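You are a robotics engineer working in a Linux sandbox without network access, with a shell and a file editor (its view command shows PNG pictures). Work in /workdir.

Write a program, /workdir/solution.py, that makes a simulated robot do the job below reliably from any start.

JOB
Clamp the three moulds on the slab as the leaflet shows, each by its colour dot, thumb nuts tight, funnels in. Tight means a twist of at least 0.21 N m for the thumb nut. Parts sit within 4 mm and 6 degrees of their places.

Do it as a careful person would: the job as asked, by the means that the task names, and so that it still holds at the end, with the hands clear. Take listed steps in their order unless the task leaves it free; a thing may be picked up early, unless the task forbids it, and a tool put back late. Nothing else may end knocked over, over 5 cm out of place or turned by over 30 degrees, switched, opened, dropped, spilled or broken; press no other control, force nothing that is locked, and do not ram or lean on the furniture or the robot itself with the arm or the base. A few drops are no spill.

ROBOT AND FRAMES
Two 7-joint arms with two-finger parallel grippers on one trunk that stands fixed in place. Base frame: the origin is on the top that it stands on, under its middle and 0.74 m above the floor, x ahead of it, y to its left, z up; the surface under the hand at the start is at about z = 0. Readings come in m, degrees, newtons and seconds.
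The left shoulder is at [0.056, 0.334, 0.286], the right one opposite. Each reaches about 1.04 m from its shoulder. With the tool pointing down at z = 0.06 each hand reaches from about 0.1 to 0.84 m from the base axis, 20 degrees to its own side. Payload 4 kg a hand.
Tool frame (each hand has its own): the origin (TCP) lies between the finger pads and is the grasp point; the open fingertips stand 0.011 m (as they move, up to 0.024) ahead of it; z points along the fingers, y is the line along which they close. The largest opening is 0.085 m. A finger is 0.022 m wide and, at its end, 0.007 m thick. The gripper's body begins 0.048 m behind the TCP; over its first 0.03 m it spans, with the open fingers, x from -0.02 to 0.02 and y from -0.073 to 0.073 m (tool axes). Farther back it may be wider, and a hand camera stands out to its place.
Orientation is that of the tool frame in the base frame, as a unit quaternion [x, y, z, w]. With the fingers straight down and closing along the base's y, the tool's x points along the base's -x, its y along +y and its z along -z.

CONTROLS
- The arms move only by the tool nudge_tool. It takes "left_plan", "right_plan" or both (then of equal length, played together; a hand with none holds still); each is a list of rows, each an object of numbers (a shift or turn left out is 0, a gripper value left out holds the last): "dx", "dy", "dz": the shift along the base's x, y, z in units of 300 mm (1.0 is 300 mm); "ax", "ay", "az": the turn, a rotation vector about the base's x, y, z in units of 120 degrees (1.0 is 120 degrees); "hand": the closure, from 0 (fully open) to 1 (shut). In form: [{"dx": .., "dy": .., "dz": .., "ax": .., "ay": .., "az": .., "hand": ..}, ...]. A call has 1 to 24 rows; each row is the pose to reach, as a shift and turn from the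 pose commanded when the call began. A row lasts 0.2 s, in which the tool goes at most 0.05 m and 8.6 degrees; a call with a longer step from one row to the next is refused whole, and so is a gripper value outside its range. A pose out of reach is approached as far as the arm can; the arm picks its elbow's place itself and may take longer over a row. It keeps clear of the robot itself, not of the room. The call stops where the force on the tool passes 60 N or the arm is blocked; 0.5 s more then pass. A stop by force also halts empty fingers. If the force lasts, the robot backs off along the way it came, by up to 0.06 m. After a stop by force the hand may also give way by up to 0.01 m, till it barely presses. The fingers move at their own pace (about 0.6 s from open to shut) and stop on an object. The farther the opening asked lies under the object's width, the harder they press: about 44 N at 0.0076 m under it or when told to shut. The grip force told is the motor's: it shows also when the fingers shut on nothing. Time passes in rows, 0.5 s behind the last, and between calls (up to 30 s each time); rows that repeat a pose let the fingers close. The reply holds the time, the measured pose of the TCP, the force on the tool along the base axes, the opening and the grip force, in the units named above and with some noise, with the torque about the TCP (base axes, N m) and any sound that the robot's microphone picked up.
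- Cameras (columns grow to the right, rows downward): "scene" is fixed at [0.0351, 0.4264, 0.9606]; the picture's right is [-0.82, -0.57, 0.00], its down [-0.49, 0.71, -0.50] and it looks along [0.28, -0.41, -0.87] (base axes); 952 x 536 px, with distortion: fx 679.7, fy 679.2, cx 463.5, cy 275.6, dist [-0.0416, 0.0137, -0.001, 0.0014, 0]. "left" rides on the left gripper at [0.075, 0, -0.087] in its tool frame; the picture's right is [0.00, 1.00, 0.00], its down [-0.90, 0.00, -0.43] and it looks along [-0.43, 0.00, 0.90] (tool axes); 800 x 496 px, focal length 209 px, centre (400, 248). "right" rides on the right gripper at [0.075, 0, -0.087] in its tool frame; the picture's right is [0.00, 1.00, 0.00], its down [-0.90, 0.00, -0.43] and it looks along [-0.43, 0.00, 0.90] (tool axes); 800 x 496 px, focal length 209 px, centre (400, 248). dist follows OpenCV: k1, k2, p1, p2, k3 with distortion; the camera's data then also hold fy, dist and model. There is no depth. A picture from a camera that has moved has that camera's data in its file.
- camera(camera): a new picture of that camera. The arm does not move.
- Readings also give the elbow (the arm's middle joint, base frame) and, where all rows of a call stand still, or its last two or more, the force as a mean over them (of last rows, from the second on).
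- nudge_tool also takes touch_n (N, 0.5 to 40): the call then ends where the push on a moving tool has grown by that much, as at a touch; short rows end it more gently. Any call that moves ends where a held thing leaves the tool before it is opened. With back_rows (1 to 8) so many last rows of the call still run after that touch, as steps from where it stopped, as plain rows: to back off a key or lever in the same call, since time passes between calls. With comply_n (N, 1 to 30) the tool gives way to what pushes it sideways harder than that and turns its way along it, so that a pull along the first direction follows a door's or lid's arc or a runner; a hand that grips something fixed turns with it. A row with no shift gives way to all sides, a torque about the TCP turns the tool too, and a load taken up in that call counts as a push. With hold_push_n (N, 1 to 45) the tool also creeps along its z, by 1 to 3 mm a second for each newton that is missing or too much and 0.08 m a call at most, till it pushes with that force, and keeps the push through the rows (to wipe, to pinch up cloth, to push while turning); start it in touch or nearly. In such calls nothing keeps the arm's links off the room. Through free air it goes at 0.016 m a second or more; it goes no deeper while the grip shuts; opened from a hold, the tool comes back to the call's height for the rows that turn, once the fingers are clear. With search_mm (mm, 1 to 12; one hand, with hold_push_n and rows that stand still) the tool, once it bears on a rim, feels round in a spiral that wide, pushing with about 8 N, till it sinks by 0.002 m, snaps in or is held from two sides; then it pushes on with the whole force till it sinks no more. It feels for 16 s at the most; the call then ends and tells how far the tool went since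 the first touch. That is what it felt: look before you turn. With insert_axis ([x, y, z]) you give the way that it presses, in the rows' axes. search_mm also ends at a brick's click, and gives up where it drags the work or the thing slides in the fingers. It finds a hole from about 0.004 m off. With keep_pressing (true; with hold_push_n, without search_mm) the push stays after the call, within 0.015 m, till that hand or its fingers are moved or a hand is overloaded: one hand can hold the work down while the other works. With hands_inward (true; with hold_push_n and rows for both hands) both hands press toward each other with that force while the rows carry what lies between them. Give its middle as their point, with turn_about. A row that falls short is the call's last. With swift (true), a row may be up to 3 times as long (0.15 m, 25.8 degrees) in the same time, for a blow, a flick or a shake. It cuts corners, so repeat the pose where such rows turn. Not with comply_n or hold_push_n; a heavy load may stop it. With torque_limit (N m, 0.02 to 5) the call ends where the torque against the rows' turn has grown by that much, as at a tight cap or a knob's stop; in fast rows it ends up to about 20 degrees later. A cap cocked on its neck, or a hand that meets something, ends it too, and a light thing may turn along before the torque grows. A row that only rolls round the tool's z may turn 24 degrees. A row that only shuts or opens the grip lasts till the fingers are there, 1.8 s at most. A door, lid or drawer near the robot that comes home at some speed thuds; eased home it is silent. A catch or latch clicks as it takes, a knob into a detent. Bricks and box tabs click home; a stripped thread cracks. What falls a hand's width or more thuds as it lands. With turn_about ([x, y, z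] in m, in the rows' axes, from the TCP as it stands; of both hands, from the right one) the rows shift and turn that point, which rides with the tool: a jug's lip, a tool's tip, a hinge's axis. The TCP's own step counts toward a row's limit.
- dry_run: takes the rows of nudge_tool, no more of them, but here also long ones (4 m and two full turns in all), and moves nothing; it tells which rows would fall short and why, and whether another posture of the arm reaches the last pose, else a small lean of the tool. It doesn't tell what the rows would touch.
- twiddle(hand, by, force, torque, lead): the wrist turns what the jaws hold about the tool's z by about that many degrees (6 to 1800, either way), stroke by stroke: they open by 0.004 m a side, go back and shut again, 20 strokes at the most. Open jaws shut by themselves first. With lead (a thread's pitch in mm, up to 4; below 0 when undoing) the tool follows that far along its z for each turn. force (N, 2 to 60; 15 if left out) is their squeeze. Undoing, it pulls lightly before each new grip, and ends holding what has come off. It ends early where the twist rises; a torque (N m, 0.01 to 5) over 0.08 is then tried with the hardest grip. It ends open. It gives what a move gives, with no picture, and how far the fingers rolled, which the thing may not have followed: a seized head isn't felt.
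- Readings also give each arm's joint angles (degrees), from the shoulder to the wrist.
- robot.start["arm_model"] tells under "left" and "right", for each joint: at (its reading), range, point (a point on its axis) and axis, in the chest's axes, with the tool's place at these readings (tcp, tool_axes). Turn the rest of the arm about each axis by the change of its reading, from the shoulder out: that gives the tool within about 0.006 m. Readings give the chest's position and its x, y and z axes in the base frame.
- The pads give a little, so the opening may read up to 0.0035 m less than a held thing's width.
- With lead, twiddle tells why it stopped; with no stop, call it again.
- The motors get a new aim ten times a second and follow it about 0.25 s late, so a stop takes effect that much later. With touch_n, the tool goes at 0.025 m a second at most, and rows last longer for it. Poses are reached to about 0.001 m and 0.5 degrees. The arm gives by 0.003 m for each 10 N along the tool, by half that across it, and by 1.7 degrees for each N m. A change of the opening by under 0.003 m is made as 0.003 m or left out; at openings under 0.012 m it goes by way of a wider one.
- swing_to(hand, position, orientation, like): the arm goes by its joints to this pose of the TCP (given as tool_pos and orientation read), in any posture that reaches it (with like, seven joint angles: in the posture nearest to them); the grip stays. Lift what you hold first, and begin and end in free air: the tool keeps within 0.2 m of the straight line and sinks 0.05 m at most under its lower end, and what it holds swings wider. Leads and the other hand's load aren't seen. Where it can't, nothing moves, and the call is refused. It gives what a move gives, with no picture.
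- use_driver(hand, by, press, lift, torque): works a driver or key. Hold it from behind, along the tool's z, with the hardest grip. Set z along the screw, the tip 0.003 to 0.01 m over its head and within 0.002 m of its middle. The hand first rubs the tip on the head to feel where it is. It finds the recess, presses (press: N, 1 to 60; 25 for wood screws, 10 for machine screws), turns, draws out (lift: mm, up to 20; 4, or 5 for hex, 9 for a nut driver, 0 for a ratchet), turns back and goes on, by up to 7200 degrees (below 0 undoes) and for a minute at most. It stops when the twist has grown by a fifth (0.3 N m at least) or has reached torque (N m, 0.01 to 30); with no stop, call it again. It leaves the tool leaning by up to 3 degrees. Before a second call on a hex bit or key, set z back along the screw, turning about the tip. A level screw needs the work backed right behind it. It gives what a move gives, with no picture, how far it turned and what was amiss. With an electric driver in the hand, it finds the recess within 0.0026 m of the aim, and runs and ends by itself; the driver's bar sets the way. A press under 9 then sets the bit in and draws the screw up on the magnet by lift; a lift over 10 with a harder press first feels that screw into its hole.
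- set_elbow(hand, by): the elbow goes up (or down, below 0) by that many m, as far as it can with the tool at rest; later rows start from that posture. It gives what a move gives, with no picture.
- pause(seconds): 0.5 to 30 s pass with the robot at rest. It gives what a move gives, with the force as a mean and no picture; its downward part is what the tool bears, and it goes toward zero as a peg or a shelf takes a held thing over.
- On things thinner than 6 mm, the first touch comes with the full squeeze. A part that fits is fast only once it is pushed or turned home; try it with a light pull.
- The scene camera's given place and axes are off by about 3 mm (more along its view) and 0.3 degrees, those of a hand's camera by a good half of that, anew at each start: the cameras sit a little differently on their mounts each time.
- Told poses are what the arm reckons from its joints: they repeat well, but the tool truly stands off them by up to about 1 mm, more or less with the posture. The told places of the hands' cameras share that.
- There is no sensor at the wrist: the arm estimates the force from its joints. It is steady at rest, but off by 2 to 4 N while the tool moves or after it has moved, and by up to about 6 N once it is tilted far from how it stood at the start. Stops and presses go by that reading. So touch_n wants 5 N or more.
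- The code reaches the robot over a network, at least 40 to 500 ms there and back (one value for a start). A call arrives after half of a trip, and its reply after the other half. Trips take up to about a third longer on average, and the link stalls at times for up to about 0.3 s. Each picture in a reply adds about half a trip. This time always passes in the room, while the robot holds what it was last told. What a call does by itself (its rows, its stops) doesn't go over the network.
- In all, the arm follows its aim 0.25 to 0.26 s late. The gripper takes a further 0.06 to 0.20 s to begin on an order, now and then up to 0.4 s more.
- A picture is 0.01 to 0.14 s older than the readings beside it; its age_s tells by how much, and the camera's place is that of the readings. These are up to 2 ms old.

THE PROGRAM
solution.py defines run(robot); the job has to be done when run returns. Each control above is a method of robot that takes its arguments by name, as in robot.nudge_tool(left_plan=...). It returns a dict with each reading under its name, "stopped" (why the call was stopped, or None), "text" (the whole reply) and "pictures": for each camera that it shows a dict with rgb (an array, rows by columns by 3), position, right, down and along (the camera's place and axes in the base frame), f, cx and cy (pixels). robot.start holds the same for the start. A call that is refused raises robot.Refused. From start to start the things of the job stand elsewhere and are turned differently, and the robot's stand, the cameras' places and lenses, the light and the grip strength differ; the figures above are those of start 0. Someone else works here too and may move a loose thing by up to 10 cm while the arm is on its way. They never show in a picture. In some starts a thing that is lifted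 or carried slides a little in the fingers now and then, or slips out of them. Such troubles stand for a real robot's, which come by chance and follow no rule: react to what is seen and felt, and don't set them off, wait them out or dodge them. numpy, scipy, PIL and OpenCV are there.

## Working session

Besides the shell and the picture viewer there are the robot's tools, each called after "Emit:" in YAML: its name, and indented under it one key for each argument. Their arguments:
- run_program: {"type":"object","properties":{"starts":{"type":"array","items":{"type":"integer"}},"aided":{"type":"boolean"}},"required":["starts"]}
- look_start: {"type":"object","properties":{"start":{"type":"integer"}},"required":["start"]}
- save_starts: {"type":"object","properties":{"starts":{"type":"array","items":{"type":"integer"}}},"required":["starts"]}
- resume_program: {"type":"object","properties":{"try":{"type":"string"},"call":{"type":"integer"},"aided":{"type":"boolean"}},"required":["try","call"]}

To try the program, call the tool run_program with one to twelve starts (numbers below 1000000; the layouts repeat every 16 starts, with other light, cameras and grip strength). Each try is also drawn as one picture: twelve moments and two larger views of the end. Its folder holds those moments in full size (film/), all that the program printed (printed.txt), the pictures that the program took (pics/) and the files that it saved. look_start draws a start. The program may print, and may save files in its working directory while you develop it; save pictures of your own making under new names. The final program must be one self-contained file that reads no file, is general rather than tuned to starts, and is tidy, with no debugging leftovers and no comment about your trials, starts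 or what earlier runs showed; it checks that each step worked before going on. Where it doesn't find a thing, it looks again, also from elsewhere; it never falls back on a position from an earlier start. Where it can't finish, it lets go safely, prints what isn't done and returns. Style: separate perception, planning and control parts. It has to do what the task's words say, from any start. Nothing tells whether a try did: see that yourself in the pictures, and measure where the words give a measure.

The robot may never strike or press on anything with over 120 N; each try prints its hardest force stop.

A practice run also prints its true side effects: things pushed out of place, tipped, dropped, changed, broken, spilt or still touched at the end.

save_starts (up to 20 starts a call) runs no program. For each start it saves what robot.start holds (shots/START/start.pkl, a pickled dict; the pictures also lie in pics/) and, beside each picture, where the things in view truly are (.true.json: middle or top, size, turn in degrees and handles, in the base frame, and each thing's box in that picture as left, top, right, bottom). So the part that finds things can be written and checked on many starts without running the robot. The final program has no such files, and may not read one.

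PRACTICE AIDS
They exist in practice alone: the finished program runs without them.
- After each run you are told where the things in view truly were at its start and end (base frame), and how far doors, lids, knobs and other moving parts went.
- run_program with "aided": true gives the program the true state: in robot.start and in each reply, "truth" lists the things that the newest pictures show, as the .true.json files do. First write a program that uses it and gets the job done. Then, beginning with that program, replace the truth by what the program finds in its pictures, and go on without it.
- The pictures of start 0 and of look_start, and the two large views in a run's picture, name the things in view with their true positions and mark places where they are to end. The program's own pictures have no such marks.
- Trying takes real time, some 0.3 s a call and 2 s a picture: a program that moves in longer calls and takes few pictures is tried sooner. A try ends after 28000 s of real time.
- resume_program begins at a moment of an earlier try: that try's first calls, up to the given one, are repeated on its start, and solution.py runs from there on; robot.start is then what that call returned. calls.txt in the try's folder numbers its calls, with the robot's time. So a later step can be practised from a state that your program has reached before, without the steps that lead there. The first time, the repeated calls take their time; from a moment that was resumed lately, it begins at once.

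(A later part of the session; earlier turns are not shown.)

Emit:
run_program:
  starts: [208,209,210,211,212,214,216,217,219,220,222,223]
  aided: true

```text
start 208: the program ran to its end; ended at 1238 s after 521 calls; force stops 0; side effects: none; picture: runs/018_start208/film.png
truly, at the start (base frame, m): clamping slab middle [0.356, -0.039, 0.045], turned -171.0 degrees; pocket frame middle [0.434, 0.104, 0.023], turned 174.0 degrees; clamp bar middle [0.269, -0.264, 0.006], turned -10.0 degrees; pink mould block middle [0.636, 0.282, 0.015], turned -74.0 degrees; pink mould cover middle [0.504, 0.416, 0.011], turned -60.0 degrees; small funnel middle [0.168, -0.247, 0.023], turned -170.0 degrees; blue mould block middle [0.376, 0.338, 0.015], turned 43.0 degrees; blue mould cover middle [0.184, 0.262, 0.011], turned 29.0 degrees; small funnel middle [0.233, -0.246, 0.034], turned -67.0 degrees; yellow mould block middle [0.472, 0.253, 0.015], turned -61.0 degrees; yellow mould cover middle [0.341, 0.208, 0.011], turned -142.0 degrees; small funnel middle [0.355, -0.425, 0.022], turned 177.0 degrees; thumb nut middle [0.279, -0.487, 0.009], turned -77.0 degrees; thumb nut middle [0.401, -0.498, 0.009], turned -122.0 degrees; leaflet middle [0.664, -0.175, 0.133], turned -93.0 degrees; wood stain tin middle [0.68, 0.45, 0.059], turned -78.0 degrees
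truly, at the end (base frame, m): clamping slab middle [0.356, -0.039, 0.045], turned -171.0 degrees; pocket frame middle [0.355, -0.039, 0.045], turned -171.0 degrees; clamp bar middle [0.355, -0.039, 0.074], turned 9.0 degrees; pink mould block middle [0.414, -0.031, 0.037], turned -171.0 degrees; pink mould cover middle [0.413, -0.031, 0.057], turned -171.0 degrees; small funnel middle [0.415, -0.03, 0.086], turned 170.0 degrees; blue mould block middle [0.354, -0.038, 0.037], turned 9.0 degrees; blue mould cover middle [0.354, -0.038, 0.057], turned 9.0 degrees; small funnel middle [0.355, -0.039, 0.086], turned 34.0 degrees; yellow mould block middle [0.295, -0.048, 0.037], turned -172.0 degrees; yellow mould cover middle [0.296, -0.048, 0.057], turned -171.0 degrees; small funnel middle [0.296, -0.048, 0.086], turned -115.0 degrees; thumb nut middle [0.235, -0.057, 0.088], turned 83.0 degrees; thumb nut middle [0.477, -0.02, 0.088], turned -76.0 degrees; funnel holder middle [0.37, -0.369, 0.014], turned -89.0 degrees; lid middle [0.66, -0.61, 0.1], turned -107.0 degrees
the pink block is not where it was
The moulds are clamped and the funnels are in.

start 209: the program ran to its end; ended at 1392 s after 598 calls; force stops 0; side effects: none; picture: runs/018_start209/film.png
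truly, at the start (base frame, m): clamping slab middle [0.28, 0.139, 0.045], turned 12.0 degrees; pocket frame middle [0.39, 0.453, 0.023], turned -9.0 degrees; clamp bar middle [0.324, 0.005, 0.006], turned -6.0 degrees; pink mould block middle [0.072, 0.56, 0.015], turned -174.0 degrees; pink mould cover middle [0.201, 0.603, 0.011], turned -73.0 degrees; small funnel middle [0.259, -0.031, 0.022], turned 21.0 degrees; blue mould block middle [0.326, 0.325, 0.015], turned 130.0 degrees; blue mould cover middle [0.366, 0.557, 0.011], turned -9.0 degrees; small funnel middle [0.316, -0.032, 0.015], turned -9.0 degrees; yellow mould block middle [0.442, 0.28, 0.015], turned -81.0 degrees; yellow mould cover middle [0.321, 0.678, 0.011], turned 17.0 degrees; small funnel middle [0.533, -0.043, 0.022], turned -1.0 degrees; thumb nut middle [0.382, -0.169, 0.009], turned -59.0 degrees; thumb nut middle [0.549, -0.136, 0.009], turned 58.0 degrees; funnel holder middle [0.31, -0.079, 0.014], turned -96.0 degrees; leaflet middle [0.656, 0.285, 0.133], turned -87.0 degrees
truly, at the end (base frame, m): clamping slab middle [0.28, 0.139, 0.045], turned 12.0 degrees; pocket frame middle [0.28, 0.138, 0.045], turned 12.0 degrees; clamp bar middle [0.28, 0.139, 0.074], turned 12.0 degrees; pink mould block middle [0.222, 0.125, 0.037], turned 12.0 degrees; pink mould cover middle [0.223, 0.125, 0.057], turned -168.0 degrees; small funnel middle [0.339, 0.153, 0.086], turned 34.0 degrees; blue mould block middle [0.28, 0.139, 0.037], turned -169.0 degrees; blue mould cover middle [0.28, 0.139, 0.057], turned -168.0 degrees; small funnel middle [0.28, 0.139, 0.086], turned -141.0 degrees; yellow mould block middle [0.339, 0.151, 0.037], turned -168.0 degrees; yellow mould cover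 middle [0.339, 0.151, 0.057], turned -167.0 degrees; small funnel middle [0.222, 0.126, 0.086], turned 72.0 degrees; thumb nut middle [0.161, 0.113, 0.088], turned -87.0 degrees; thumb nut middle [0.399, 0.164, 0.088], turned 75.0 degrees
the yellow cover is not where it was
the yellow cover is not where it was
the funnel is askew in the fingers
the bar does not sit in its place
the nut is not where it was
the funnel is askew in the fingers
The moulds are clamped and the funnels are in.

start 210: the program ran to its end; ended at 1235 s after 560 calls; force stops 0; side effects: none; picture: runs/018_start210/film.png
truly, at the start (base frame, m): clamping slab middle [0.298, -0.081, 0.045], turned -90.0 degrees; pocket frame middle [0.209, 0.153, 0.023], turned -173.0 degrees; clamp bar middle [0.369, -0.281, 0.006], turned -1.0 degrees; pink mould block middle [0.417, 0.078, 0.015], turned 37.0 degrees; pink mould cover middle [0.212, 0.289, 0.011], turned -126.0 degrees; small funnel middle [0.256, -0.278, 0.034], turned 111.0 degrees; blue mould block middle [0.333, 0.292, 0.015], turned 44.0 degrees; blue mould cover middle [0.386, 0.432, 0.011], turned 84.0 degrees; small funnel middle [0.362, -0.279, 0.034], turned -92.0 degrees; yellow mould block middle [0.558, 0.206, 0.015], turned -42.0 degrees; yellow mould cover middle [0.313, 0.476, 0.011], turned 90.0 degrees; small funnel middle [0.453, -0.398, 0.012], turned -53.0 degrees; thumb nut middle [0.276, -0.443, 0.009], turned -134.0 degrees; thumb nut middle [0.489, -0.498, 0.009], turned -31.0 degrees; leaflet middle [0.672, -0.171, 0.133], turned -89.0 degrees; funnel holder middle [0.366, -0.358, 0.014], turned -84.0 degrees
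truly, at the end (base frame, m): clamping slab middle [0.298, -0.081, 0.045], turned -90.0 degrees; pocket frame middle [0.297, -0.08, 0.045], turned 90.0 degrees; clamp bar middle [0.298, -0.08, 0.074], turned 90.0 degrees; pink mould block middle [0.297, -0.021, 0.037], turned 90.0 degrees; pink mould cover middle [0.297, -0.022, 0.057], turned -90.0 degrees; small funnel middle [0.298, -0.02, 0.086], turned 141.0 degrees; blue mould block middle [0.297, -0.081, 0.037], turned 90.0 degrees; blue mould cover middle [0.298, -0.081, 0.057], turned 90.0 degrees; small funnel middle [0.298, -0.08, 0.086], turned -61.0 degrees; yellow mould block middle [0.298, -0.141, 0.037], turned -90.0 degrees; yellow mould cover middle [0.298, -0.141, 0.057], turned -90.0 degrees; small funnel middle [0.298, -0.14, 0.086], turned -46.0 degrees; thumb nut middle [0.298, 0.041, 0.088], turned -106.0 degrees; thumb nut middle [0.298, -0.203, 0.088], turned -8.0 degrees; funnel holder middle [0.367, -0.359, 0.014], turned -84.0 degrees
the nut is not where it was
The moulds are clamped and the funnels are in.

start 211: the program ran to its end; ended at 1264 s after 557 calls; force stops 0; side effects: none; picture: runs/018_start211/film.png
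truly, at the start (base frame, m): clamping slab middle [0.215, 0.029, 0.045], turned -93.0 degrees; pocket frame middle [0.357, 0.068, 0.023], turned 90.0 degrees; clamp bar middle [0.204, -0.418, 0.006], turned -1.0 degrees; pink mould block middle [0.269, 0.295, 0.015], turned 55.0 degrees; pink mould cover middle [0.334, 0.414, 0.011], turned -137.0 degrees; small funnel middle [0.136, -0.195, 0.022], turned -33.0 degrees; blue mould block middle [0.002, 0.241, 0.015], turned -48.0 degrees; blue mould cover middle [0.026, 0.163, 0.011], turned -96.0 degrees; small funnel middle [0.274, -0.181, 0.022], turned -26.0 degrees; yellow mould block middle [0.16, 0.26, 0.015], turned -142.0 degrees; yellow mould cover middle [0.381, 0.53, 0.011], turned 135.0 degrees; small funnel middle [0.384, -0.201, 0.012], turned 16.0 degrees; thumb nut middle [-0.002, -0.215, 0.009], turned 158.0 degrees; thumb nut middle [0.177, -0.348, 0.009], turned 106.0 degrees; wood stain tin middle [0.58, 0.55, 0.059], turned -78.0 degrees; leaflet middle [0.566, -0.031, 0.133], turned -90.0 degrees
truly, at the end (base frame, m): clamping slab middle [0.215, 0.029, 0.045], turned -93.0 degrees; pocket frame middle [0.215, 0.03, 0.045], turned 87.0 degrees; clamp bar middle [0.215, 0.029, 0.074], turned 87.0 degrees; pink mould block middle [0.217, 0.09, 0.037], turned 87.0 degrees; pink mould cover middle [0.217, 0.09, 0.057], turned 87.0 degrees; small funnel middle [0.215, 0.029, 0.086], turned -6.0 degrees; blue mould block middle [0.214, 0.029, 0.037], turned 87.0 degrees; blue mould cover middle [0.213, 0.029, 0.057], turned 87.0 degrees; small funnel middle [0.212, -0.031, 0.086], turned 1.0 degrees; yellow mould block middle [0.211, -0.03, 0.037], turned -93.0 degrees; yellow mould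 cover middle [0.211, -0.03, 0.057], turned 88.0 degrees; small funnel middle [0.218, 0.089, 0.086], turned 40.0 degrees; thumb nut middle [0.221, 0.151, 0.088], turned -179.0 degrees; thumb nut middle [0.21, -0.092, 0.088], turned 53.0 degrees; lid middle [0.56, -0.51, 0.1], turned -107.0 degrees; wood stain tin middle [0.58, 0.55, 0.059], turned -78.0 degrees
the nut is not where it was
The moulds are clamped and the funnels are in.

start 212: the program ran to its end; ended at 1054 s after 465 calls; force stops 0; side effects: none; picture: runs/018_start212/film.png
truly, at the start (base frame, m): clamping slab middle [0.272, 0.069, 0.045], turned 176.0 degrees; pocket frame middle [0.134, 0.526, 0.023], turned -67.0 degrees; clamp bar middle [0.389, -0.34, 0.006], turned 12.0 degrees; pink mould block middle [0.412, 0.312, 0.015], turned 70.0 degrees; pink mould cover middle [0.287, 0.244, 0.011], turned 17.0 degrees; small funnel middle [0.198, -0.066, 0.022], turned -172.0 degrees; blue mould block middle [0.423, 0.491, 0.015], turned 99.0 degrees; blue mould cover middle [0.453, 0.572, 0.011], turned 83.0 degrees; small funnel middle [0.292, -0.048, 0.022], turned 170.0 degrees; yellow mould block middle [0.155, 0.241, 0.015], turned -142.0 degrees; yellow mould cover middle [0.327, 0.556, 0.011], turned 6.0 degrees; small funnel middle [0.325, -0.157, 0.022], turned -146.0 degrees; thumb nut middle [0.175, -0.218, 0.009], turned -136.0 degrees; thumb nut middle [0.461, -0.15, 0.009], turned -99.0 degrees; leaflet middle [0.591, 0.096, 0.133], turned -89.0 degrees; funnel holder middle [0.32, -0.12, 0.014], turned -90.0 degrees
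truly, at the end (base frame, m): clamping slab middle [0.273, 0.07, 0.045], turned 176.0 degrees; pocket frame middle [0.273, 0.07, 0.045], turned 176.0 degrees; clamp bar middle [0.273, 0.07, 0.074], turned 176.0 degrees; pink mould block middle [0.332, 0.065, 0.037], turned -4.0 degrees; pink mould cover middle [0.332, 0.066, 0.057], turned -4.0 degrees; small funnel middle [0.273, 0.071, 0.086], turned -146.0 degrees; blue mould block middle [0.273, 0.07, 0.037], turned -5.0 degrees; blue mould cover middle [0.272, 0.071, 0.057], turned -4.0 degrees; small funnel middle [0.332, 0.067, 0.086], turned -164.0 degrees; yellow mould block middle [0.213, 0.074, 0.037], turned 175.0 degrees; yellow mould cover middle [0.213, 0.074, 0.057], turned 176.0 degrees; small funnel middle [0.213, 0.074, 0.086], turned -121.0 degrees; thumb nut middle [0.151, 0.078, 0.088], turned 178.0 degrees; thumb nut middle [0.394, 0.062, 0.088], turned -127.0 degrees
The moulds are clamped and the funnels are in.

start 214: the program ran to its end; ended at 1177 s after 464 calls; force stops 0; side effects: none; picture: runs/018_start214/film.png
truly, at the start (base frame, m): clamping slab middle [0.272, 0.144, 0.045], turned 122.0 degrees; pocket frame middle [0.335, 0.36, 0.023], turned 2.0 degrees; clamp bar middle [0.378, -0.066, 0.006], turned 6.0 degrees; pink mould block middle [0.487, 0.158, 0.015], turned -141.0 degrees; pink mould cover middle [0.142, 0.628, 0.011], turned -29.0 degrees; small funnel middle [0.29, -0.243, 0.022], turned 59.0 degrees; blue mould block middle [0.587, 0.388, 0.015], turned -87.0 degrees; blue mould cover middle [0.45, 0.471, 0.011], turned 133.0 degrees; small funnel middle [0.361, -0.229, 0.022], turned 3.0 degrees; yellow mould block middle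 [0.475, 0.258, 0.015], turned -167.0 degrees; yellow mould cover middle [0.295, 0.456, 0.011], turned 148.0 degrees; small funnel middle [0.52, -0.224, 0.022], turned -80.0 degrees; thumb nut middle [0.446, -0.362, 0.009], turned -106.0 degrees; thumb nut middle [0.602, -0.257, 0.009], turned -152.0 degrees; funnel holder middle [0.37, -0.17, 0.014], turned -90.0 degrees; leaflet middle [0.648, 0.077, 0.133], turned -87.0 degrees
truly, at the end (base frame, m): clamping slab middle [0.272, 0.143, 0.045], turned 122.0 degrees; pocket frame middle [0.273, 0.143, 0.045], turned -58.0 degrees; clamp bar middle [0.273, 0.144, 0.074], turned -58.0 degrees; pink mould block middle [0.305, 0.093, 0.037], turned 122.0 degrees; pink mould cover middle [0.305, 0.094, 0.057], turned -58.0 degrees; small funnel middle [0.241, 0.195, 0.086], turned 58.0 degrees; blue mould block middle [0.273, 0.144, 0.037], turned 122.0 degrees; blue mould cover middle [0.273, 0.144, 0.057], turned 122.0 degrees; small funnel middle [0.273, 0.144, 0.086], turned 67.0 degrees; yellow mould block middle [0.241, 0.193, 0.037], turned -58.0 degrees; yellow mould cover middle [0.241, 0.193, 0.057], turned 122.0 degrees; small funnel middle [0.305, 0.092, 0.086], turned -19.0 degrees; thumb nut middle [0.208, 0.247, 0.088], turned -91.0 degrees; thumb nut middle [0.336, 0.04, 0.088], turned -174.0 degrees
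The moulds are clamped and the funnels are in.

start 216: the program ran to its end; ended at 1334 s after 539 calls; force stops 0; side effects: none; picture: runs/018_start216/film.png
truly, at the start (base frame, m): clamping slab middle [0.334, 0.11, 0.045], turned 32.0 degrees; pocket frame middle [0.393, 0.327, 0.023], turned 6.0 degrees; clamp bar middle [0.37, -0.062, 0.006], turned 1.0 degrees; pink mould block middle [0.161, 0.325, 0.015], turned 166.0 degrees; pink mould cover middle [0.628, 0.523, 0.011], turned -33.0 degrees; small funnel middle [0.399, -0.221, 0.022], turned -95.0 degrees; blue mould block middle [0.482, 0.428, 0.015], turned -151.0 degrees; blue mould cover middle [0.357, 0.635, 0.011], turned 119.0 degrees; small funnel middle [0.34, -0.066, 0.034], turned -66.0 degrees; yellow mould block middle [0.357, 0.426, 0.015], turned 37.0 degrees; yellow mould cover middle [0.146, 0.443, 0.011], turned -90.0 degrees; small funnel middle [0.402, -0.096, 0.022], turned -127.0 degrees; thumb nut middle [0.301, -0.214, 0.009], turned -25.0 degrees; thumb nut middle [0.458, -0.287, 0.009], turned -59.0 degrees; wood stain tin middle [0.68, 0.65, 0.059], turned -78.0 degrees; leaflet middle [0.657, 0.121, 0.133], turned -87.0 degrees
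truly, at the end (base frame, m): clamping slab middle [0.334, 0.11, 0.045], turned 32.0 degrees; pocket frame middle [0.334, 0.11, 0.045], turned 33.0 degrees; clamp bar middle [0.334, 0.11, 0.074], turned 32.0 degrees; pink mould block middle [0.283, 0.079, 0.037], turned -147.0 degrees; pink mould cover middle [0.284, 0.078, 0.057], turned -147.0 degrees; small funnel middle [0.284, 0.078, 0.086], turned -91.0 degrees; blue mould block middle [0.334, 0.11, 0.037], turned -147.0 degrees; blue mould cover middle [0.333, 0.11, 0.057], turned 34.0 degrees; small funnel middle [0.334, 0.111, 0.086], turned -32.0 degrees; yellow mould block middle [0.385, 0.142, 0.037], turned 32.0 degrees; yellow mould cover middle [0.385, 0.143, 0.057], turned -148.0 degrees; small funnel middle [0.385, 0.143, 0.086], turned -93.0 degrees; thumb nut middle [0.231, 0.045, 0.088], turned 6.0 degrees; thumb nut middle [0.437, 0.176, 0.088], turned 7.0 degrees
the frame is not where it was
The moulds are clamped and the funnels are in.

start 217: the program ran to its end; ended at 1641 s after 601 calls; force stops 0; side effects: none; picture: runs/018_start217/film.png
truly, at the start (base frame, m): clamping slab middle [0.264, -0.016, 0.045], turned -93.0 degrees; pocket frame middle [0.136, 0.013, 0.023], turned 93.0 degrees; clamp bar middle [0.309, -0.233, 0.006], turned -2.0 degrees; pink mould block middle [0.402, 0.016, 0.015], turned 163.0 degrees; pink mould cover middle [0.311, 0.199, 0.011], turned -50.0 degrees; small funnel middle [0.238, -0.383, 0.022], turned 18.0 degrees; blue mould block middle [0.41, 0.198, 0.015], turned 142.0 degrees; blue mould cover middle [0.341, 0.327, 0.011], turned 118.0 degrees; small funnel middle [0.295, -0.281, 0.012], turned -79.0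 degrees; yellow mould block middle [0.484, 0.393, 0.015], turned -143.0 degrees; yellow mould cover middle [0.188, 0.227, 0.011], turned -111.0 degrees; small funnel middle [0.413, -0.295, 0.033], turned -80.0 degrees; thumb nut middle [0.249, -0.442, 0.009], turned 122.0 degrees; thumb nut middle [0.329, -0.395, 0.009], turned 86.0 degrees; leaflet middle [0.601, 0.014, 0.133], turned -97.0 degrees; funnel holder middle [0.354, -0.306, 0.014], turned -80.0 degrees
truly, at the end (base frame, m): clamping slab middle [0.264, -0.016, 0.045], turned -94.0 degrees; pocket frame middle [0.265, -0.017, 0.045], turned 86.0 degrees; clamp bar middle [0.264, -0.016, 0.074], turned 86.0 degrees; pink mould block middle [0.268, 0.043, 0.037], turned -94.0 degrees; pink mould cover middle [0.268, 0.042, 0.057], turned -94.0 degrees; small funnel middle [0.261, -0.077, 0.086], turned -16.0 degrees; blue mould block middle [0.264, -0.017, 0.037], turned 86.0 degrees; blue mould cover middle [0.264, -0.018, 0.057], turned 86.0 degrees; small funnel middle [0.269, 0.044, 0.086], turned 129.0 degrees; yellow mould block middle [0.261, -0.077, 0.037], turned -94.0 degrees; yellow mould cover middle [0.261, -0.076, 0.057], turned 86.0 degrees; small funnel middle [0.264, -0.016, 0.086], turned -18.0 degrees; thumb nut middle [0.257, -0.138, 0.088], turned 98.0 degrees; thumb nut middle [0.272, 0.105, 0.088], turned 62.0 degrees; lid middle [0.61, -0.56, 0.1], turned -107.0 degrees; funnel holder middle [0.355, -0.308, 0.014], turned -81.0 degrees
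the funnel is not where it was
the left hand did not get there
The moulds are clamped and the funnels are in.

start 219: the program ran to its end; ended at 1587 s after 608 calls; force stops 0; side effects: none; picture: runs/018_start219/film.png
truly, at the start (base frame, m): clamping slab middle [0.367, 0.202, 0.045], turned -89.0 degrees; pocket frame middle [0.625, 0.228, 0.023], turned -11.0 degrees; clamp bar middle [0.251, 0.003, 0.006], turned -80.0 degrees; pink mould block middle [0.718, -0.01, 0.015], turned -131.0 degrees; pink mould cover middle [0.612, -0.053, 0.011], turned -114.0 degrees; small funnel middle [0.089, 0.118, 0.012], turned -157.0 degrees; blue mould block middle [0.461, -0.113, 0.015], turned 53.0 degrees; blue mould cover middle [0.504, 0.015, 0.011], turned -84.0 degrees; small funnel middle [0.247, 0.041, 0.034], turned 143.0 degrees; yellow mould block middle [0.852, -0.025, 0.015], turned -5.0 degrees; yellow mould cover middle [0.697, -0.241, 0.011], turned 88.0 degrees; small funnel middle [0.086, -0.023, 0.012], turned -89.0 degrees; thumb nut middle [0.008, 0.15, 0.009], turned -8.0 degrees; thumb nut middle [0.089, -0.138, 0.009], turned -65.0 degrees; leaflet middle [0.436, -0.264, 0.133], turned 179.0 degrees; funnel holder middle [0.149, 0.059, 0.014], turned 180.0 degrees
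truly, at the end (base frame, m): clamping slab middle [0.367, 0.202, 0.045], turned -89.0 degrees; pocket frame middle [0.367, 0.202, 0.045], turned -89.0 degrees; clamp bar middle [0.367, 0.202, 0.074], turned -89.0 degrees; pink mould block middle [0.366, 0.261, 0.037], turned -89.0 degrees; pink mould cover middle [0.365, 0.261, 0.057], turned -89.0 degrees; small funnel middle [0.089, 0.118, 0.012], turned -157.0 degrees; blue mould block middle [0.368, 0.201, 0.037], turned 91.0 degrees; blue mould cover middle [0.368, 0.201, 0.057], turned -89.0 degrees; small funnel middle [0.148, -0.001, 0.033], turned 112.0 degrees; yellow mould block middle [0.368, 0.142, 0.037], turned 91.0 degrees; yellow mould cover middle [0.368, 0.142, 0.057], turned 91.0 degrees; small funnel middle [0.086, -0.023, 0.012], turned -89.0 degrees; thumb nut middle [0.364, 0.093, 0.09], turned 9.0 degrees; thumb nut middle [0.366, 0.324, 0.088], turned 38.0 degrees
the nut does not come tight
the nut is not where it was
the nut is not to be found
the nut is not to be found
the nut is not to be found
the nut is not to be found
the nut is not to be found
the nut is not to be found
the nut is not to be found
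Not fitted: nut, funnel, funnel, funnel

start 220: the program ran to its end; ended at 1347 s after 597 calls; force stops 0; side effects: none; picture: runs/018_start220/film.png
truly, at the start (base frame, m): clamping slab middle [0.218, 0.005, 0.045], turned -42.0 degrees; pocket frame middle [0.463, 0.017, 0.023], turned 95.0 degrees; clamp bar middle [0.252, -0.223, 0.006], turned 167.0 degrees; pink mould block middle [0.522, 0.393, 0.015], turned 146.0 degrees; pink mould cover middle [0.511, 0.303, 0.011], turned -81.0 degrees; small funnel middle [0.26, -0.376, 0.022], turned -98.0 degrees; blue mould block middle [0.238, 0.336, 0.015], turned -12.0 degrees; blue mould cover middle [0.122, 0.212, 0.011], turned 79.0 degrees; small funnel middle [0.371, -0.365, 0.033], turned -91.0 degrees; yellow mould block middle [0.44, 0.243, 0.015], turned 89.0 degrees; yellow mould cover middle [0.326, 0.326, 0.011], turned -80.0 degrees; small funnel middle [0.44, -0.318, 0.022], turned 112.0 degrees; thumb nut middle [0.398, -0.461, 0.009], turned 37.0 degrees; thumb nut middle [0.489, -0.467, 0.009], turned 71.0 degrees; leaflet middle [0.639, -0.13, 0.133], turned -91.0 degrees; wood stain tin middle [0.68, 0.45, 0.059], turned -78.0 degrees
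truly, at the end (base frame, m): clamping slab middle [0.218, 0.005, 0.045], turned -42.0 degrees; pocket frame middle [0.219, 0.005, 0.045], turned 137.0 degrees; clamp bar middle [0.219, 0.006, 0.074], turned 138.0 degrees; pink mould block middle [0.174, 0.045, 0.037], turned 137.0 degrees; pink mould cover middle [0.174, 0.044, 0.057], turned 138.0 degrees; small funnel middle [0.219, 0.005, 0.086], turned -141.0 degrees; blue mould block middle [0.219, 0.004, 0.037], turned -43.0 degrees; blue mould cover middle [0.219, 0.003, 0.057], turned -43.0 degrees; small funnel middle [0.175, 0.046, 0.086], turned -73.0 degrees; yellow mould block middle [0.263, -0.036, 0.037], turned 137.0 degrees; yellow mould cover middle [0.263, -0.035, 0.057], turned -43.0 degrees; small funnel middle [0.264, -0.035, 0.086], turned -141.0 degrees; thumb nut middle [0.128, 0.088, 0.088], turned 81.0 degrees; thumb nut middle [0.308, -0.077, 0.088], turned 55.0 degrees; funnel holder middle [0.371, -0.365, 0.014], turned -91.0 degrees
the bar does not sit in its place
the bar does not sit in its place
the bar does not sit in its place
The moulds are clamped and the funnels are in.

start 222: the program ran to its end; ended at 1268 s after 537 calls; force stops 0; side effects: none; picture: runs/018_start222/film.png
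truly, at the start (base frame, m): clamping slab middle [0.193, 0.071, 0.045], turned -75.0 degrees; pocket frame middle [0.371, 0.034, 0.023], turned -83.0 degrees; clamp bar middle [0.409, -0.16, 0.006], turned -5.0 degrees; pink mould block middle [0.644, 0.272, 0.015], turned -68.0 degrees; pink mould cover middle [0.358, 0.48, 0.011], turned 153.0 degrees; small funnel middle [0.341, -0.16, 0.034], turned -180.0 degrees; blue mould block middle [0.456, 0.369, 0.015], turned 89.0 degrees; blue mould cover middle [0.334, 0.382, 0.011], turned -27.0 degrees; small funnel middle [0.409, -0.238, 0.022], turned -97.0 degrees; yellow mould block middle [0.33, 0.287, 0.015], turned -138.0 degrees; yellow mould cover middle [0.615, 0.428, 0.011], turned 84.0 degrees; small funnel middle [0.52, -0.23, 0.022], turned 126.0 degrees; thumb nut middle [0.231, -0.334, 0.009], turned 169.0 degrees; thumb nut middle [0.505, -0.294, 0.009], turned 119.0 degrees; leaflet middle [0.683, 0.006, 0.133], turned -90.0 degrees; funnel holder middle [0.368, -0.275, 0.014], turned -97.0 degrees
truly, at the end (base frame, m): clamping slab middle [0.193, 0.071, 0.045], turned -75.0 degrees; pocket frame middle [0.193, 0.071, 0.045], turned -75.0 degrees; clamp bar middle [0.194, 0.071, 0.074], turned 104.0 degrees; pink mould block middle [0.177, 0.128, 0.037], turned 105.0 degrees; pink mould cover middle [0.177, 0.128, 0.057], turned 105.0 degrees; small funnel middle [0.193, 0.071, 0.086], turned -167.0 degrees; blue mould block middle [0.192, 0.07, 0.037], turned 105.0 degrees; blue mould cover middle [0.192, 0.07, 0.057], turned -74.0 degrees; small funnel middle [0.178, 0.129, 0.086], turned 5.0 degrees; yellow mould block middle [0.208, 0.013, 0.037], turned -76.0 degrees; yellow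 mould cover middle [0.208, 0.013, 0.057], turned 105.0 degrees; small funnel middle [0.208, 0.012, 0.086], turned -129.0 degrees; thumb nut middle [0.224, -0.047, 0.088], turned -134.0 degrees; thumb nut middle [0.162, 0.189, 0.088], turned 138.0 degrees
the frame is not where it was
the part slipped out of the fingers
The moulds are clamped and the funnels are in.

start 223: the program ran to its end; ended at 1378 s after 563 calls; force stops 0; side effects: none; picture: runs/018_start223/film.png
truly, at the start (base frame, m): clamping slab middle [0.281, -0.114, 0.045], turned -158.0 degrees; pocket frame middle [0.289, 0.083, 0.023], turned 9.0 degrees; clamp bar middle [0.386, -0.312, 0.006], turned 10.0 degrees; pink mould block middle [0.317, 0.328, 0.015], turned -50.0 degrees; pink mould cover middle [0.411, 0.26, 0.011], turned 109.0 degrees; small funnel middle [0.27, -0.338, 0.034], turned -159.0 degrees; blue mould block middle [0.488, 0.099, 0.015], turned 149.0 degrees; blue mould cover middle [0.116, 0.217, 0.011], turned 18.0 degrees; small funnel middle [0.394, -0.313, 0.034], turned 23.0 degrees; yellow mould block middle [0.299, 0.199, 0.015], turned 49.0 degrees; yellow mould cover middle [0.479, 0.434, 0.011], turned 58.0 degrees; small funnel middle [0.486, -0.336, 0.022], turned 41.0 degrees; thumb nut middle [0.133, -0.282, 0.009], turned -111.0 degrees; thumb nut middle [0.36, -0.494, 0.009], turned -137.0 degrees; leaflet middle [0.678, -0.1, 0.133], turned -91.0 degrees; funnel holder middle [0.396, -0.397, 0.014], turned -80.0 degrees
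truly, at the end (base frame, m): clamping slab middle [0.281, -0.115, 0.045], turned -158.0 degrees; pocket frame middle [0.28, -0.114, 0.045], turned 22.0 degrees; clamp bar middle [0.281, -0.115, 0.074], turned 22.0 degrees; pink mould block middle [0.335, -0.092, 0.037], turned -158.0 degrees; pink mould cover middle [0.334, -0.092, 0.057], turned 22.0 degrees; small funnel middle [0.225, -0.138, 0.086], turned -106.0 degrees; blue mould block middle [0.279, -0.114, 0.037], turned -158.0 degrees; blue mould cover middle [0.279, -0.114, 0.057], turned 22.0 degrees; small funnel middle [0.336, -0.092, 0.086], turned 73.0 degrees; yellow mould block middle [0.225, -0.137, 0.037], turned 22.0 degrees; yellow mould cover middle [0.225, -0.137, 0.057], turned 23.0 degrees; small funnel middle [0.281, -0.115, 0.086], turned 125.0 degrees; thumb nut middle [0.168, -0.161, 0.088], turned -117.0 degrees; thumb nut middle [0.394, -0.069, 0.088], turned -86.0 degrees; funnel holder middle [0.396, -0.399, 0.014], turned -81.0 degrees
The moulds are clamped and the funnels are in.
```

```bash
cd /workdir; ls runs/018_start219 | head -20; grep -n "transfer nut" runs/018_start219/log.txt; awk '/=== transfer nut/{c++} c>=2' runs/018_start219/log.txt | cut -c1-220 | head -120
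```

```text
calls.txt
film
film.png
log.txt
o001.pkl
o001_pick.jpg
o002.pkl
o002_pick.jpg
o003.pkl
o003_aim.jpg
o004.pkl
o004_aim.jpg
o005.pkl
o005_after.jpg
o006.pkl
o006_pick.jpg
o007.pkl
o007_pick.jpg
o008.pkl
o008_aim.jpg
208: 627 #323 === transfer nut left 0.7 True lean 0 0
238: 880 #358 === transfer nut right 0.7 True lean 0 0
281:1038 #411 === transfer nut left 0.3 True lean 0 0
 880 #358 === transfer nut right 0.7 True lean 0 0
 902 #364 loose nut 1.00 64 0
 902 #364   pic o051
 902 #364 pick nut True d[4.6 -4.2 0.0] r[0.0 0.0 -0.0]
 905 #366 loose nut 0.86 64 0
 905 #366   pic o052
 905 #366 pick nut True d[5.0 -3.2 0.0] r[0.0 0.0 -0.0]
 917 #373 gripped 0.0299 0.03 21.5 [0.0, 0.2, 0.9]
 921 #376 in hand d[-1.0 0.1 0.7] r[-0.1 0.2 0.2] agr 0.96 46 1 [0.37 0.11 0.53 0.47 0.96 0.47]
 928 #379 in hand d[-1.4 0.1 1.2] r[-0.2 0.5 0.3] agr 1.00 46 1 [0.37 0.1  0.51 0.45 0.87 0.46]
 928 #379 sight slab 1.00 127 d[0.5 -0.6 0.3] r[0.0 0.0 -0.0] [0.07 0.13 0.22 0.07 0.08 0.07]
 928 #379   pic o053
 928 #379 line up d[0.6 1.4 -44.1] r[-0.7 0.2 -0.1]
 933 #382 in hand d[-1.2 0.1 1.0] r[-0.4 0.3 0.4] agr 1.00 46 1 [0.35 0.11 0.5  0.45 0.9  0.46]
 933 #382 sight slab 0.98 102 d[0.7 -0.9 0.1] r[0.0 -0.0 -0.0] [0.08 0.15 0.2  0.07 0.08 0.07]
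 933 #382   pic o054
 933 #382 line up d[-0.1 -0.5 -0.6] r[0.2 0.5 -0.1]
 941 #386   stopped nudge_tool stopped in row 14 (right hand): the force on the tool changed by as much as was asked; the commanded pose now lies on the row's line, as far along as the tool got
 941 #386 nut touch 6.5 [0.2, 1.5, 0.2]
 947 #387 twiddle 30.0 0.0453 d[369.2 80.8 115.7] r[154.9 91.1 -0.4]
 947 #387 square d[-0.1 -0.4 -0.4] r[0.4 -0.0 -0.0]
 972 #389   stopped twiddle the grip shut on nothing
 972 #389 twiddle 210.0 0.0131 d[365.0 88.5 125.4] r[-172.4 -48.1 0.9]
 974 #390 square d[4.0 -7.8 -10.7] r[-0.8 -0.8 0.0]
 998 #392   stopped twiddle the grip shut on nothing
 998 #392 twiddle 180.0 0.0 d[373.1 82.3 124.9] r[-172.5 -47.8 -0.0]
 999 #393 square d[-4.0 -1.9 -10.8] r[-1.0 -0.3 -0.0]
1005 #395   stopped twiddle the jaws are shut, and hold nothing
1005 #395 twiddle 0.0 0.0 d[368.3 82.5 125.1] r[-173.2 -47.8 -0.0]
1006 #396 square d[0.8 -2.1 -11.0] r[-0.3 -0.1 -0.0]
1011 #398   stopped twiddle the grip shut on nothing
1011 #398 twiddle 0.0 0.0 d[368.8 81.5 125.0] r[-173.1 -47.6 0.4]
1013 #399 square d[0.1 -1.4 -11.0] r[-0.4 -0.3 0.0]
1018 #401   stopped twiddle the grip shut on nothing
1018 #401 twiddle 0.0 0.0 d[368.1 81.2 124.7] r[-173.2 -47.8 -0.0]
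1019 #402 square d[0.9 -0.8 -10.6] r[-0.3 -0.1 -0.0]
1024 #404   stopped twiddle the grip shut on nothing
1024 #404 twiddle 0.0 0.0 d[368.3 82.3 125.1] r[-173.2 -47.6 -0.5]
1025 #405 square d[0.7 -2.0 -11.0] r[-0.3 0.2 -0.0]
1030 #407   stopped twiddle the grip shut on nothing
1030 #407 twiddle 0.0 0.0 d[368.9 81.9 124.9] r[-173.3 -47.4 -0.5]
1032 #408 square d[-0.0 -1.6 -10.9] r[-0.4 0.2 -0.0]
1034 #409 TROUBLE the nut does not come tight
1038 #411 === transfer nut left 0.3 True lean 0 0
1058 #417 loose nut 0.31 64 0
1058 #417 LOST nut
1058 #417   pic o055
1058 #417 pick nut False d[0.0 0.0 0.0] r[0.0 0.0 0.0]
1058 #417 TROUBLE the nut is not where it was
1079 #425 guesses [(0.0, array([0.265, 0.433, 0.024]), 7)]
1105 #431 close look nut 0.0 [0.278 0.493 0.008] 2
1105 #431   pic o056
1105 #431   pic o057
1105 #431   pic o058
1150 #449 follow slab [(np.float64(0.97), 'd[0.2 4.4 -0.6] r[-0.0 -0.0 -0.5]'), (np.float64(0.98), 'd[0.2 4.4 -0.6] r[-0.0 -0.0 -0.5]')]
1150 #449 stock: missing [('nut', '')] ['pink', 'blue', 'yellow']
1150 #449 guesses [(0.0, array([0.151, 0.496, 0.008]), 1)]
1195 #465 follow slab [(np.float64(0.98), 'd[0.2 0.2 -0.3] r[-0.0 0.0 -0.1]'), (np.float64(0.98), 'd[0.2 0.2 -0.3] r[-0.0 0.0 -0.1]')]
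1195 #465 stock: missing [('nut', '')] ['pink', 'blue', 'yellow']
1195 #465 guesses [(0.0, array([0.35 , 0.633, 0.007]), 0)]
1195 #465 TROUBLE the nut is not to be found
1246 #484 follow slab [(np.float64(0.98), 'd[-0.3 2.0 -0.9] r[-0.1 -0.0 0.0]'), (np.float64(0.98), 'd[-0.3 2.4 -1.1] r[-0.1 -0.0 0.1]')]
1246 #484 stock: missing [('nut', '')] ['pink', 'blue', 'yellow']
1286 #500 follow slab [(np.float64(0.97), 'd[0.1 0.9 -0.6] r[0.0 -0.0 -0.1]'), (np.float64(0.97), 'd[0.1 0.9 -0.6] r[0.0 -0.0 -0.1]')]
1286 #500 stock: missing [('nut', '')] ['pink', 'blue', 'yellow']
1286 #500 guesses [(0.0, array([0.345, 0.617, 0.008]), 0)]
1286 #500 TROUBLE the nut is not to be found
1338 #519 follow slab [(np.float64(0.98), 'd[-0.2 3.3 -0.9] r[-0.1 -0.0 0.0]'), (np.float64(0.98), 'd[-0.2 3.2 -0.9] r[-0.1 -0.0 0.0]')]
1338 #519 stock: missing [('nut', '')] ['pink', 'blue', 'yellow']
1338 #519 guesses [(0.0, array([0.136, 0.523, 0.007]), 0)]
1338 #519 TROUBLE the nut is not to be found
1384 #536 follow slab [(np.float64(0.96), 'd[0.3 0.5 0.1] r[-0.0 0.1 -0.1]'), (np.float64(0.96), 'd[0.3 0.5 0.1] r[-0.0 0.1 -0.1]')]
1384 #536 stock: missing [('nut', '')] ['pink', 'blue', 'yellow']
1384 #536 guesses [(0.0, array([0.347, 0.623, 0.008]), 0)]
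1384 #536 TROUBLE the nut is not to be found
1438 #555 follow slab [(np.float64(0.98), 'd[-0.6 2.7 -1.3] r[-0.1 -0.1 0.1]'), (np.float64(0.97), 'd[-0.6 3.2 -1.4] r[-0.1 -0.1 0.1]')]
1438 #555 stock: missing [('nut', '')] ['pink', 'blue', 'yellow']
1478 #571 follow slab [(np.float64(0.99), 'd[0.3 0.3 -0.5] r[0.0 0.0 -0.1]'), (np.float64(0.98), 'd[0.3 0.3 -0.5] r[0.0 0.0 -0.1]')]
1478 #571 stock: missing [('nut', '')] ['pink', 'blue', 'yellow']
1478 #571 guesses [(0.0, array([0.355, 0.63 , 0.008]), 0)]
1478 #571 TROUBLE the nut is not to be found
1529 #590 follow slab [(np.float64(0.94), 'd[-0.2 0.8 -0.2] r[0.0 -0.0 0.1]'), (np.float64(0.99), 'd[-0.3 1.4 -0.5] r[-0.0 -0.0 0.1]')]
1529 #590 stock: missing [('nut', '')] ['pink', 'blue', 'yellow']
1529 #590 guesses [(0.0, array([0.153, 0.497, 0.009]), 2)]
1529 #590 TROUBLE the nut is not to be found
1577 #607 follow slab [(np.float64(0.98), 'd[0.6 0.0 -0.0] r[-0.0 0.0 -0.1]'), (np.float64(0.97), 'd[0.6 0.0 -0.1] r[-0.0 0.0 -0.1]')]
1577 #607 stock: missing [('nut', '')] ['pink', 'blue', 'yellow']
1577 #607 guesses [(0.0, array([0.36 , 0.628, 0.008]), 0)]
1577 #607 TROUBLE the nut is not to be found
```

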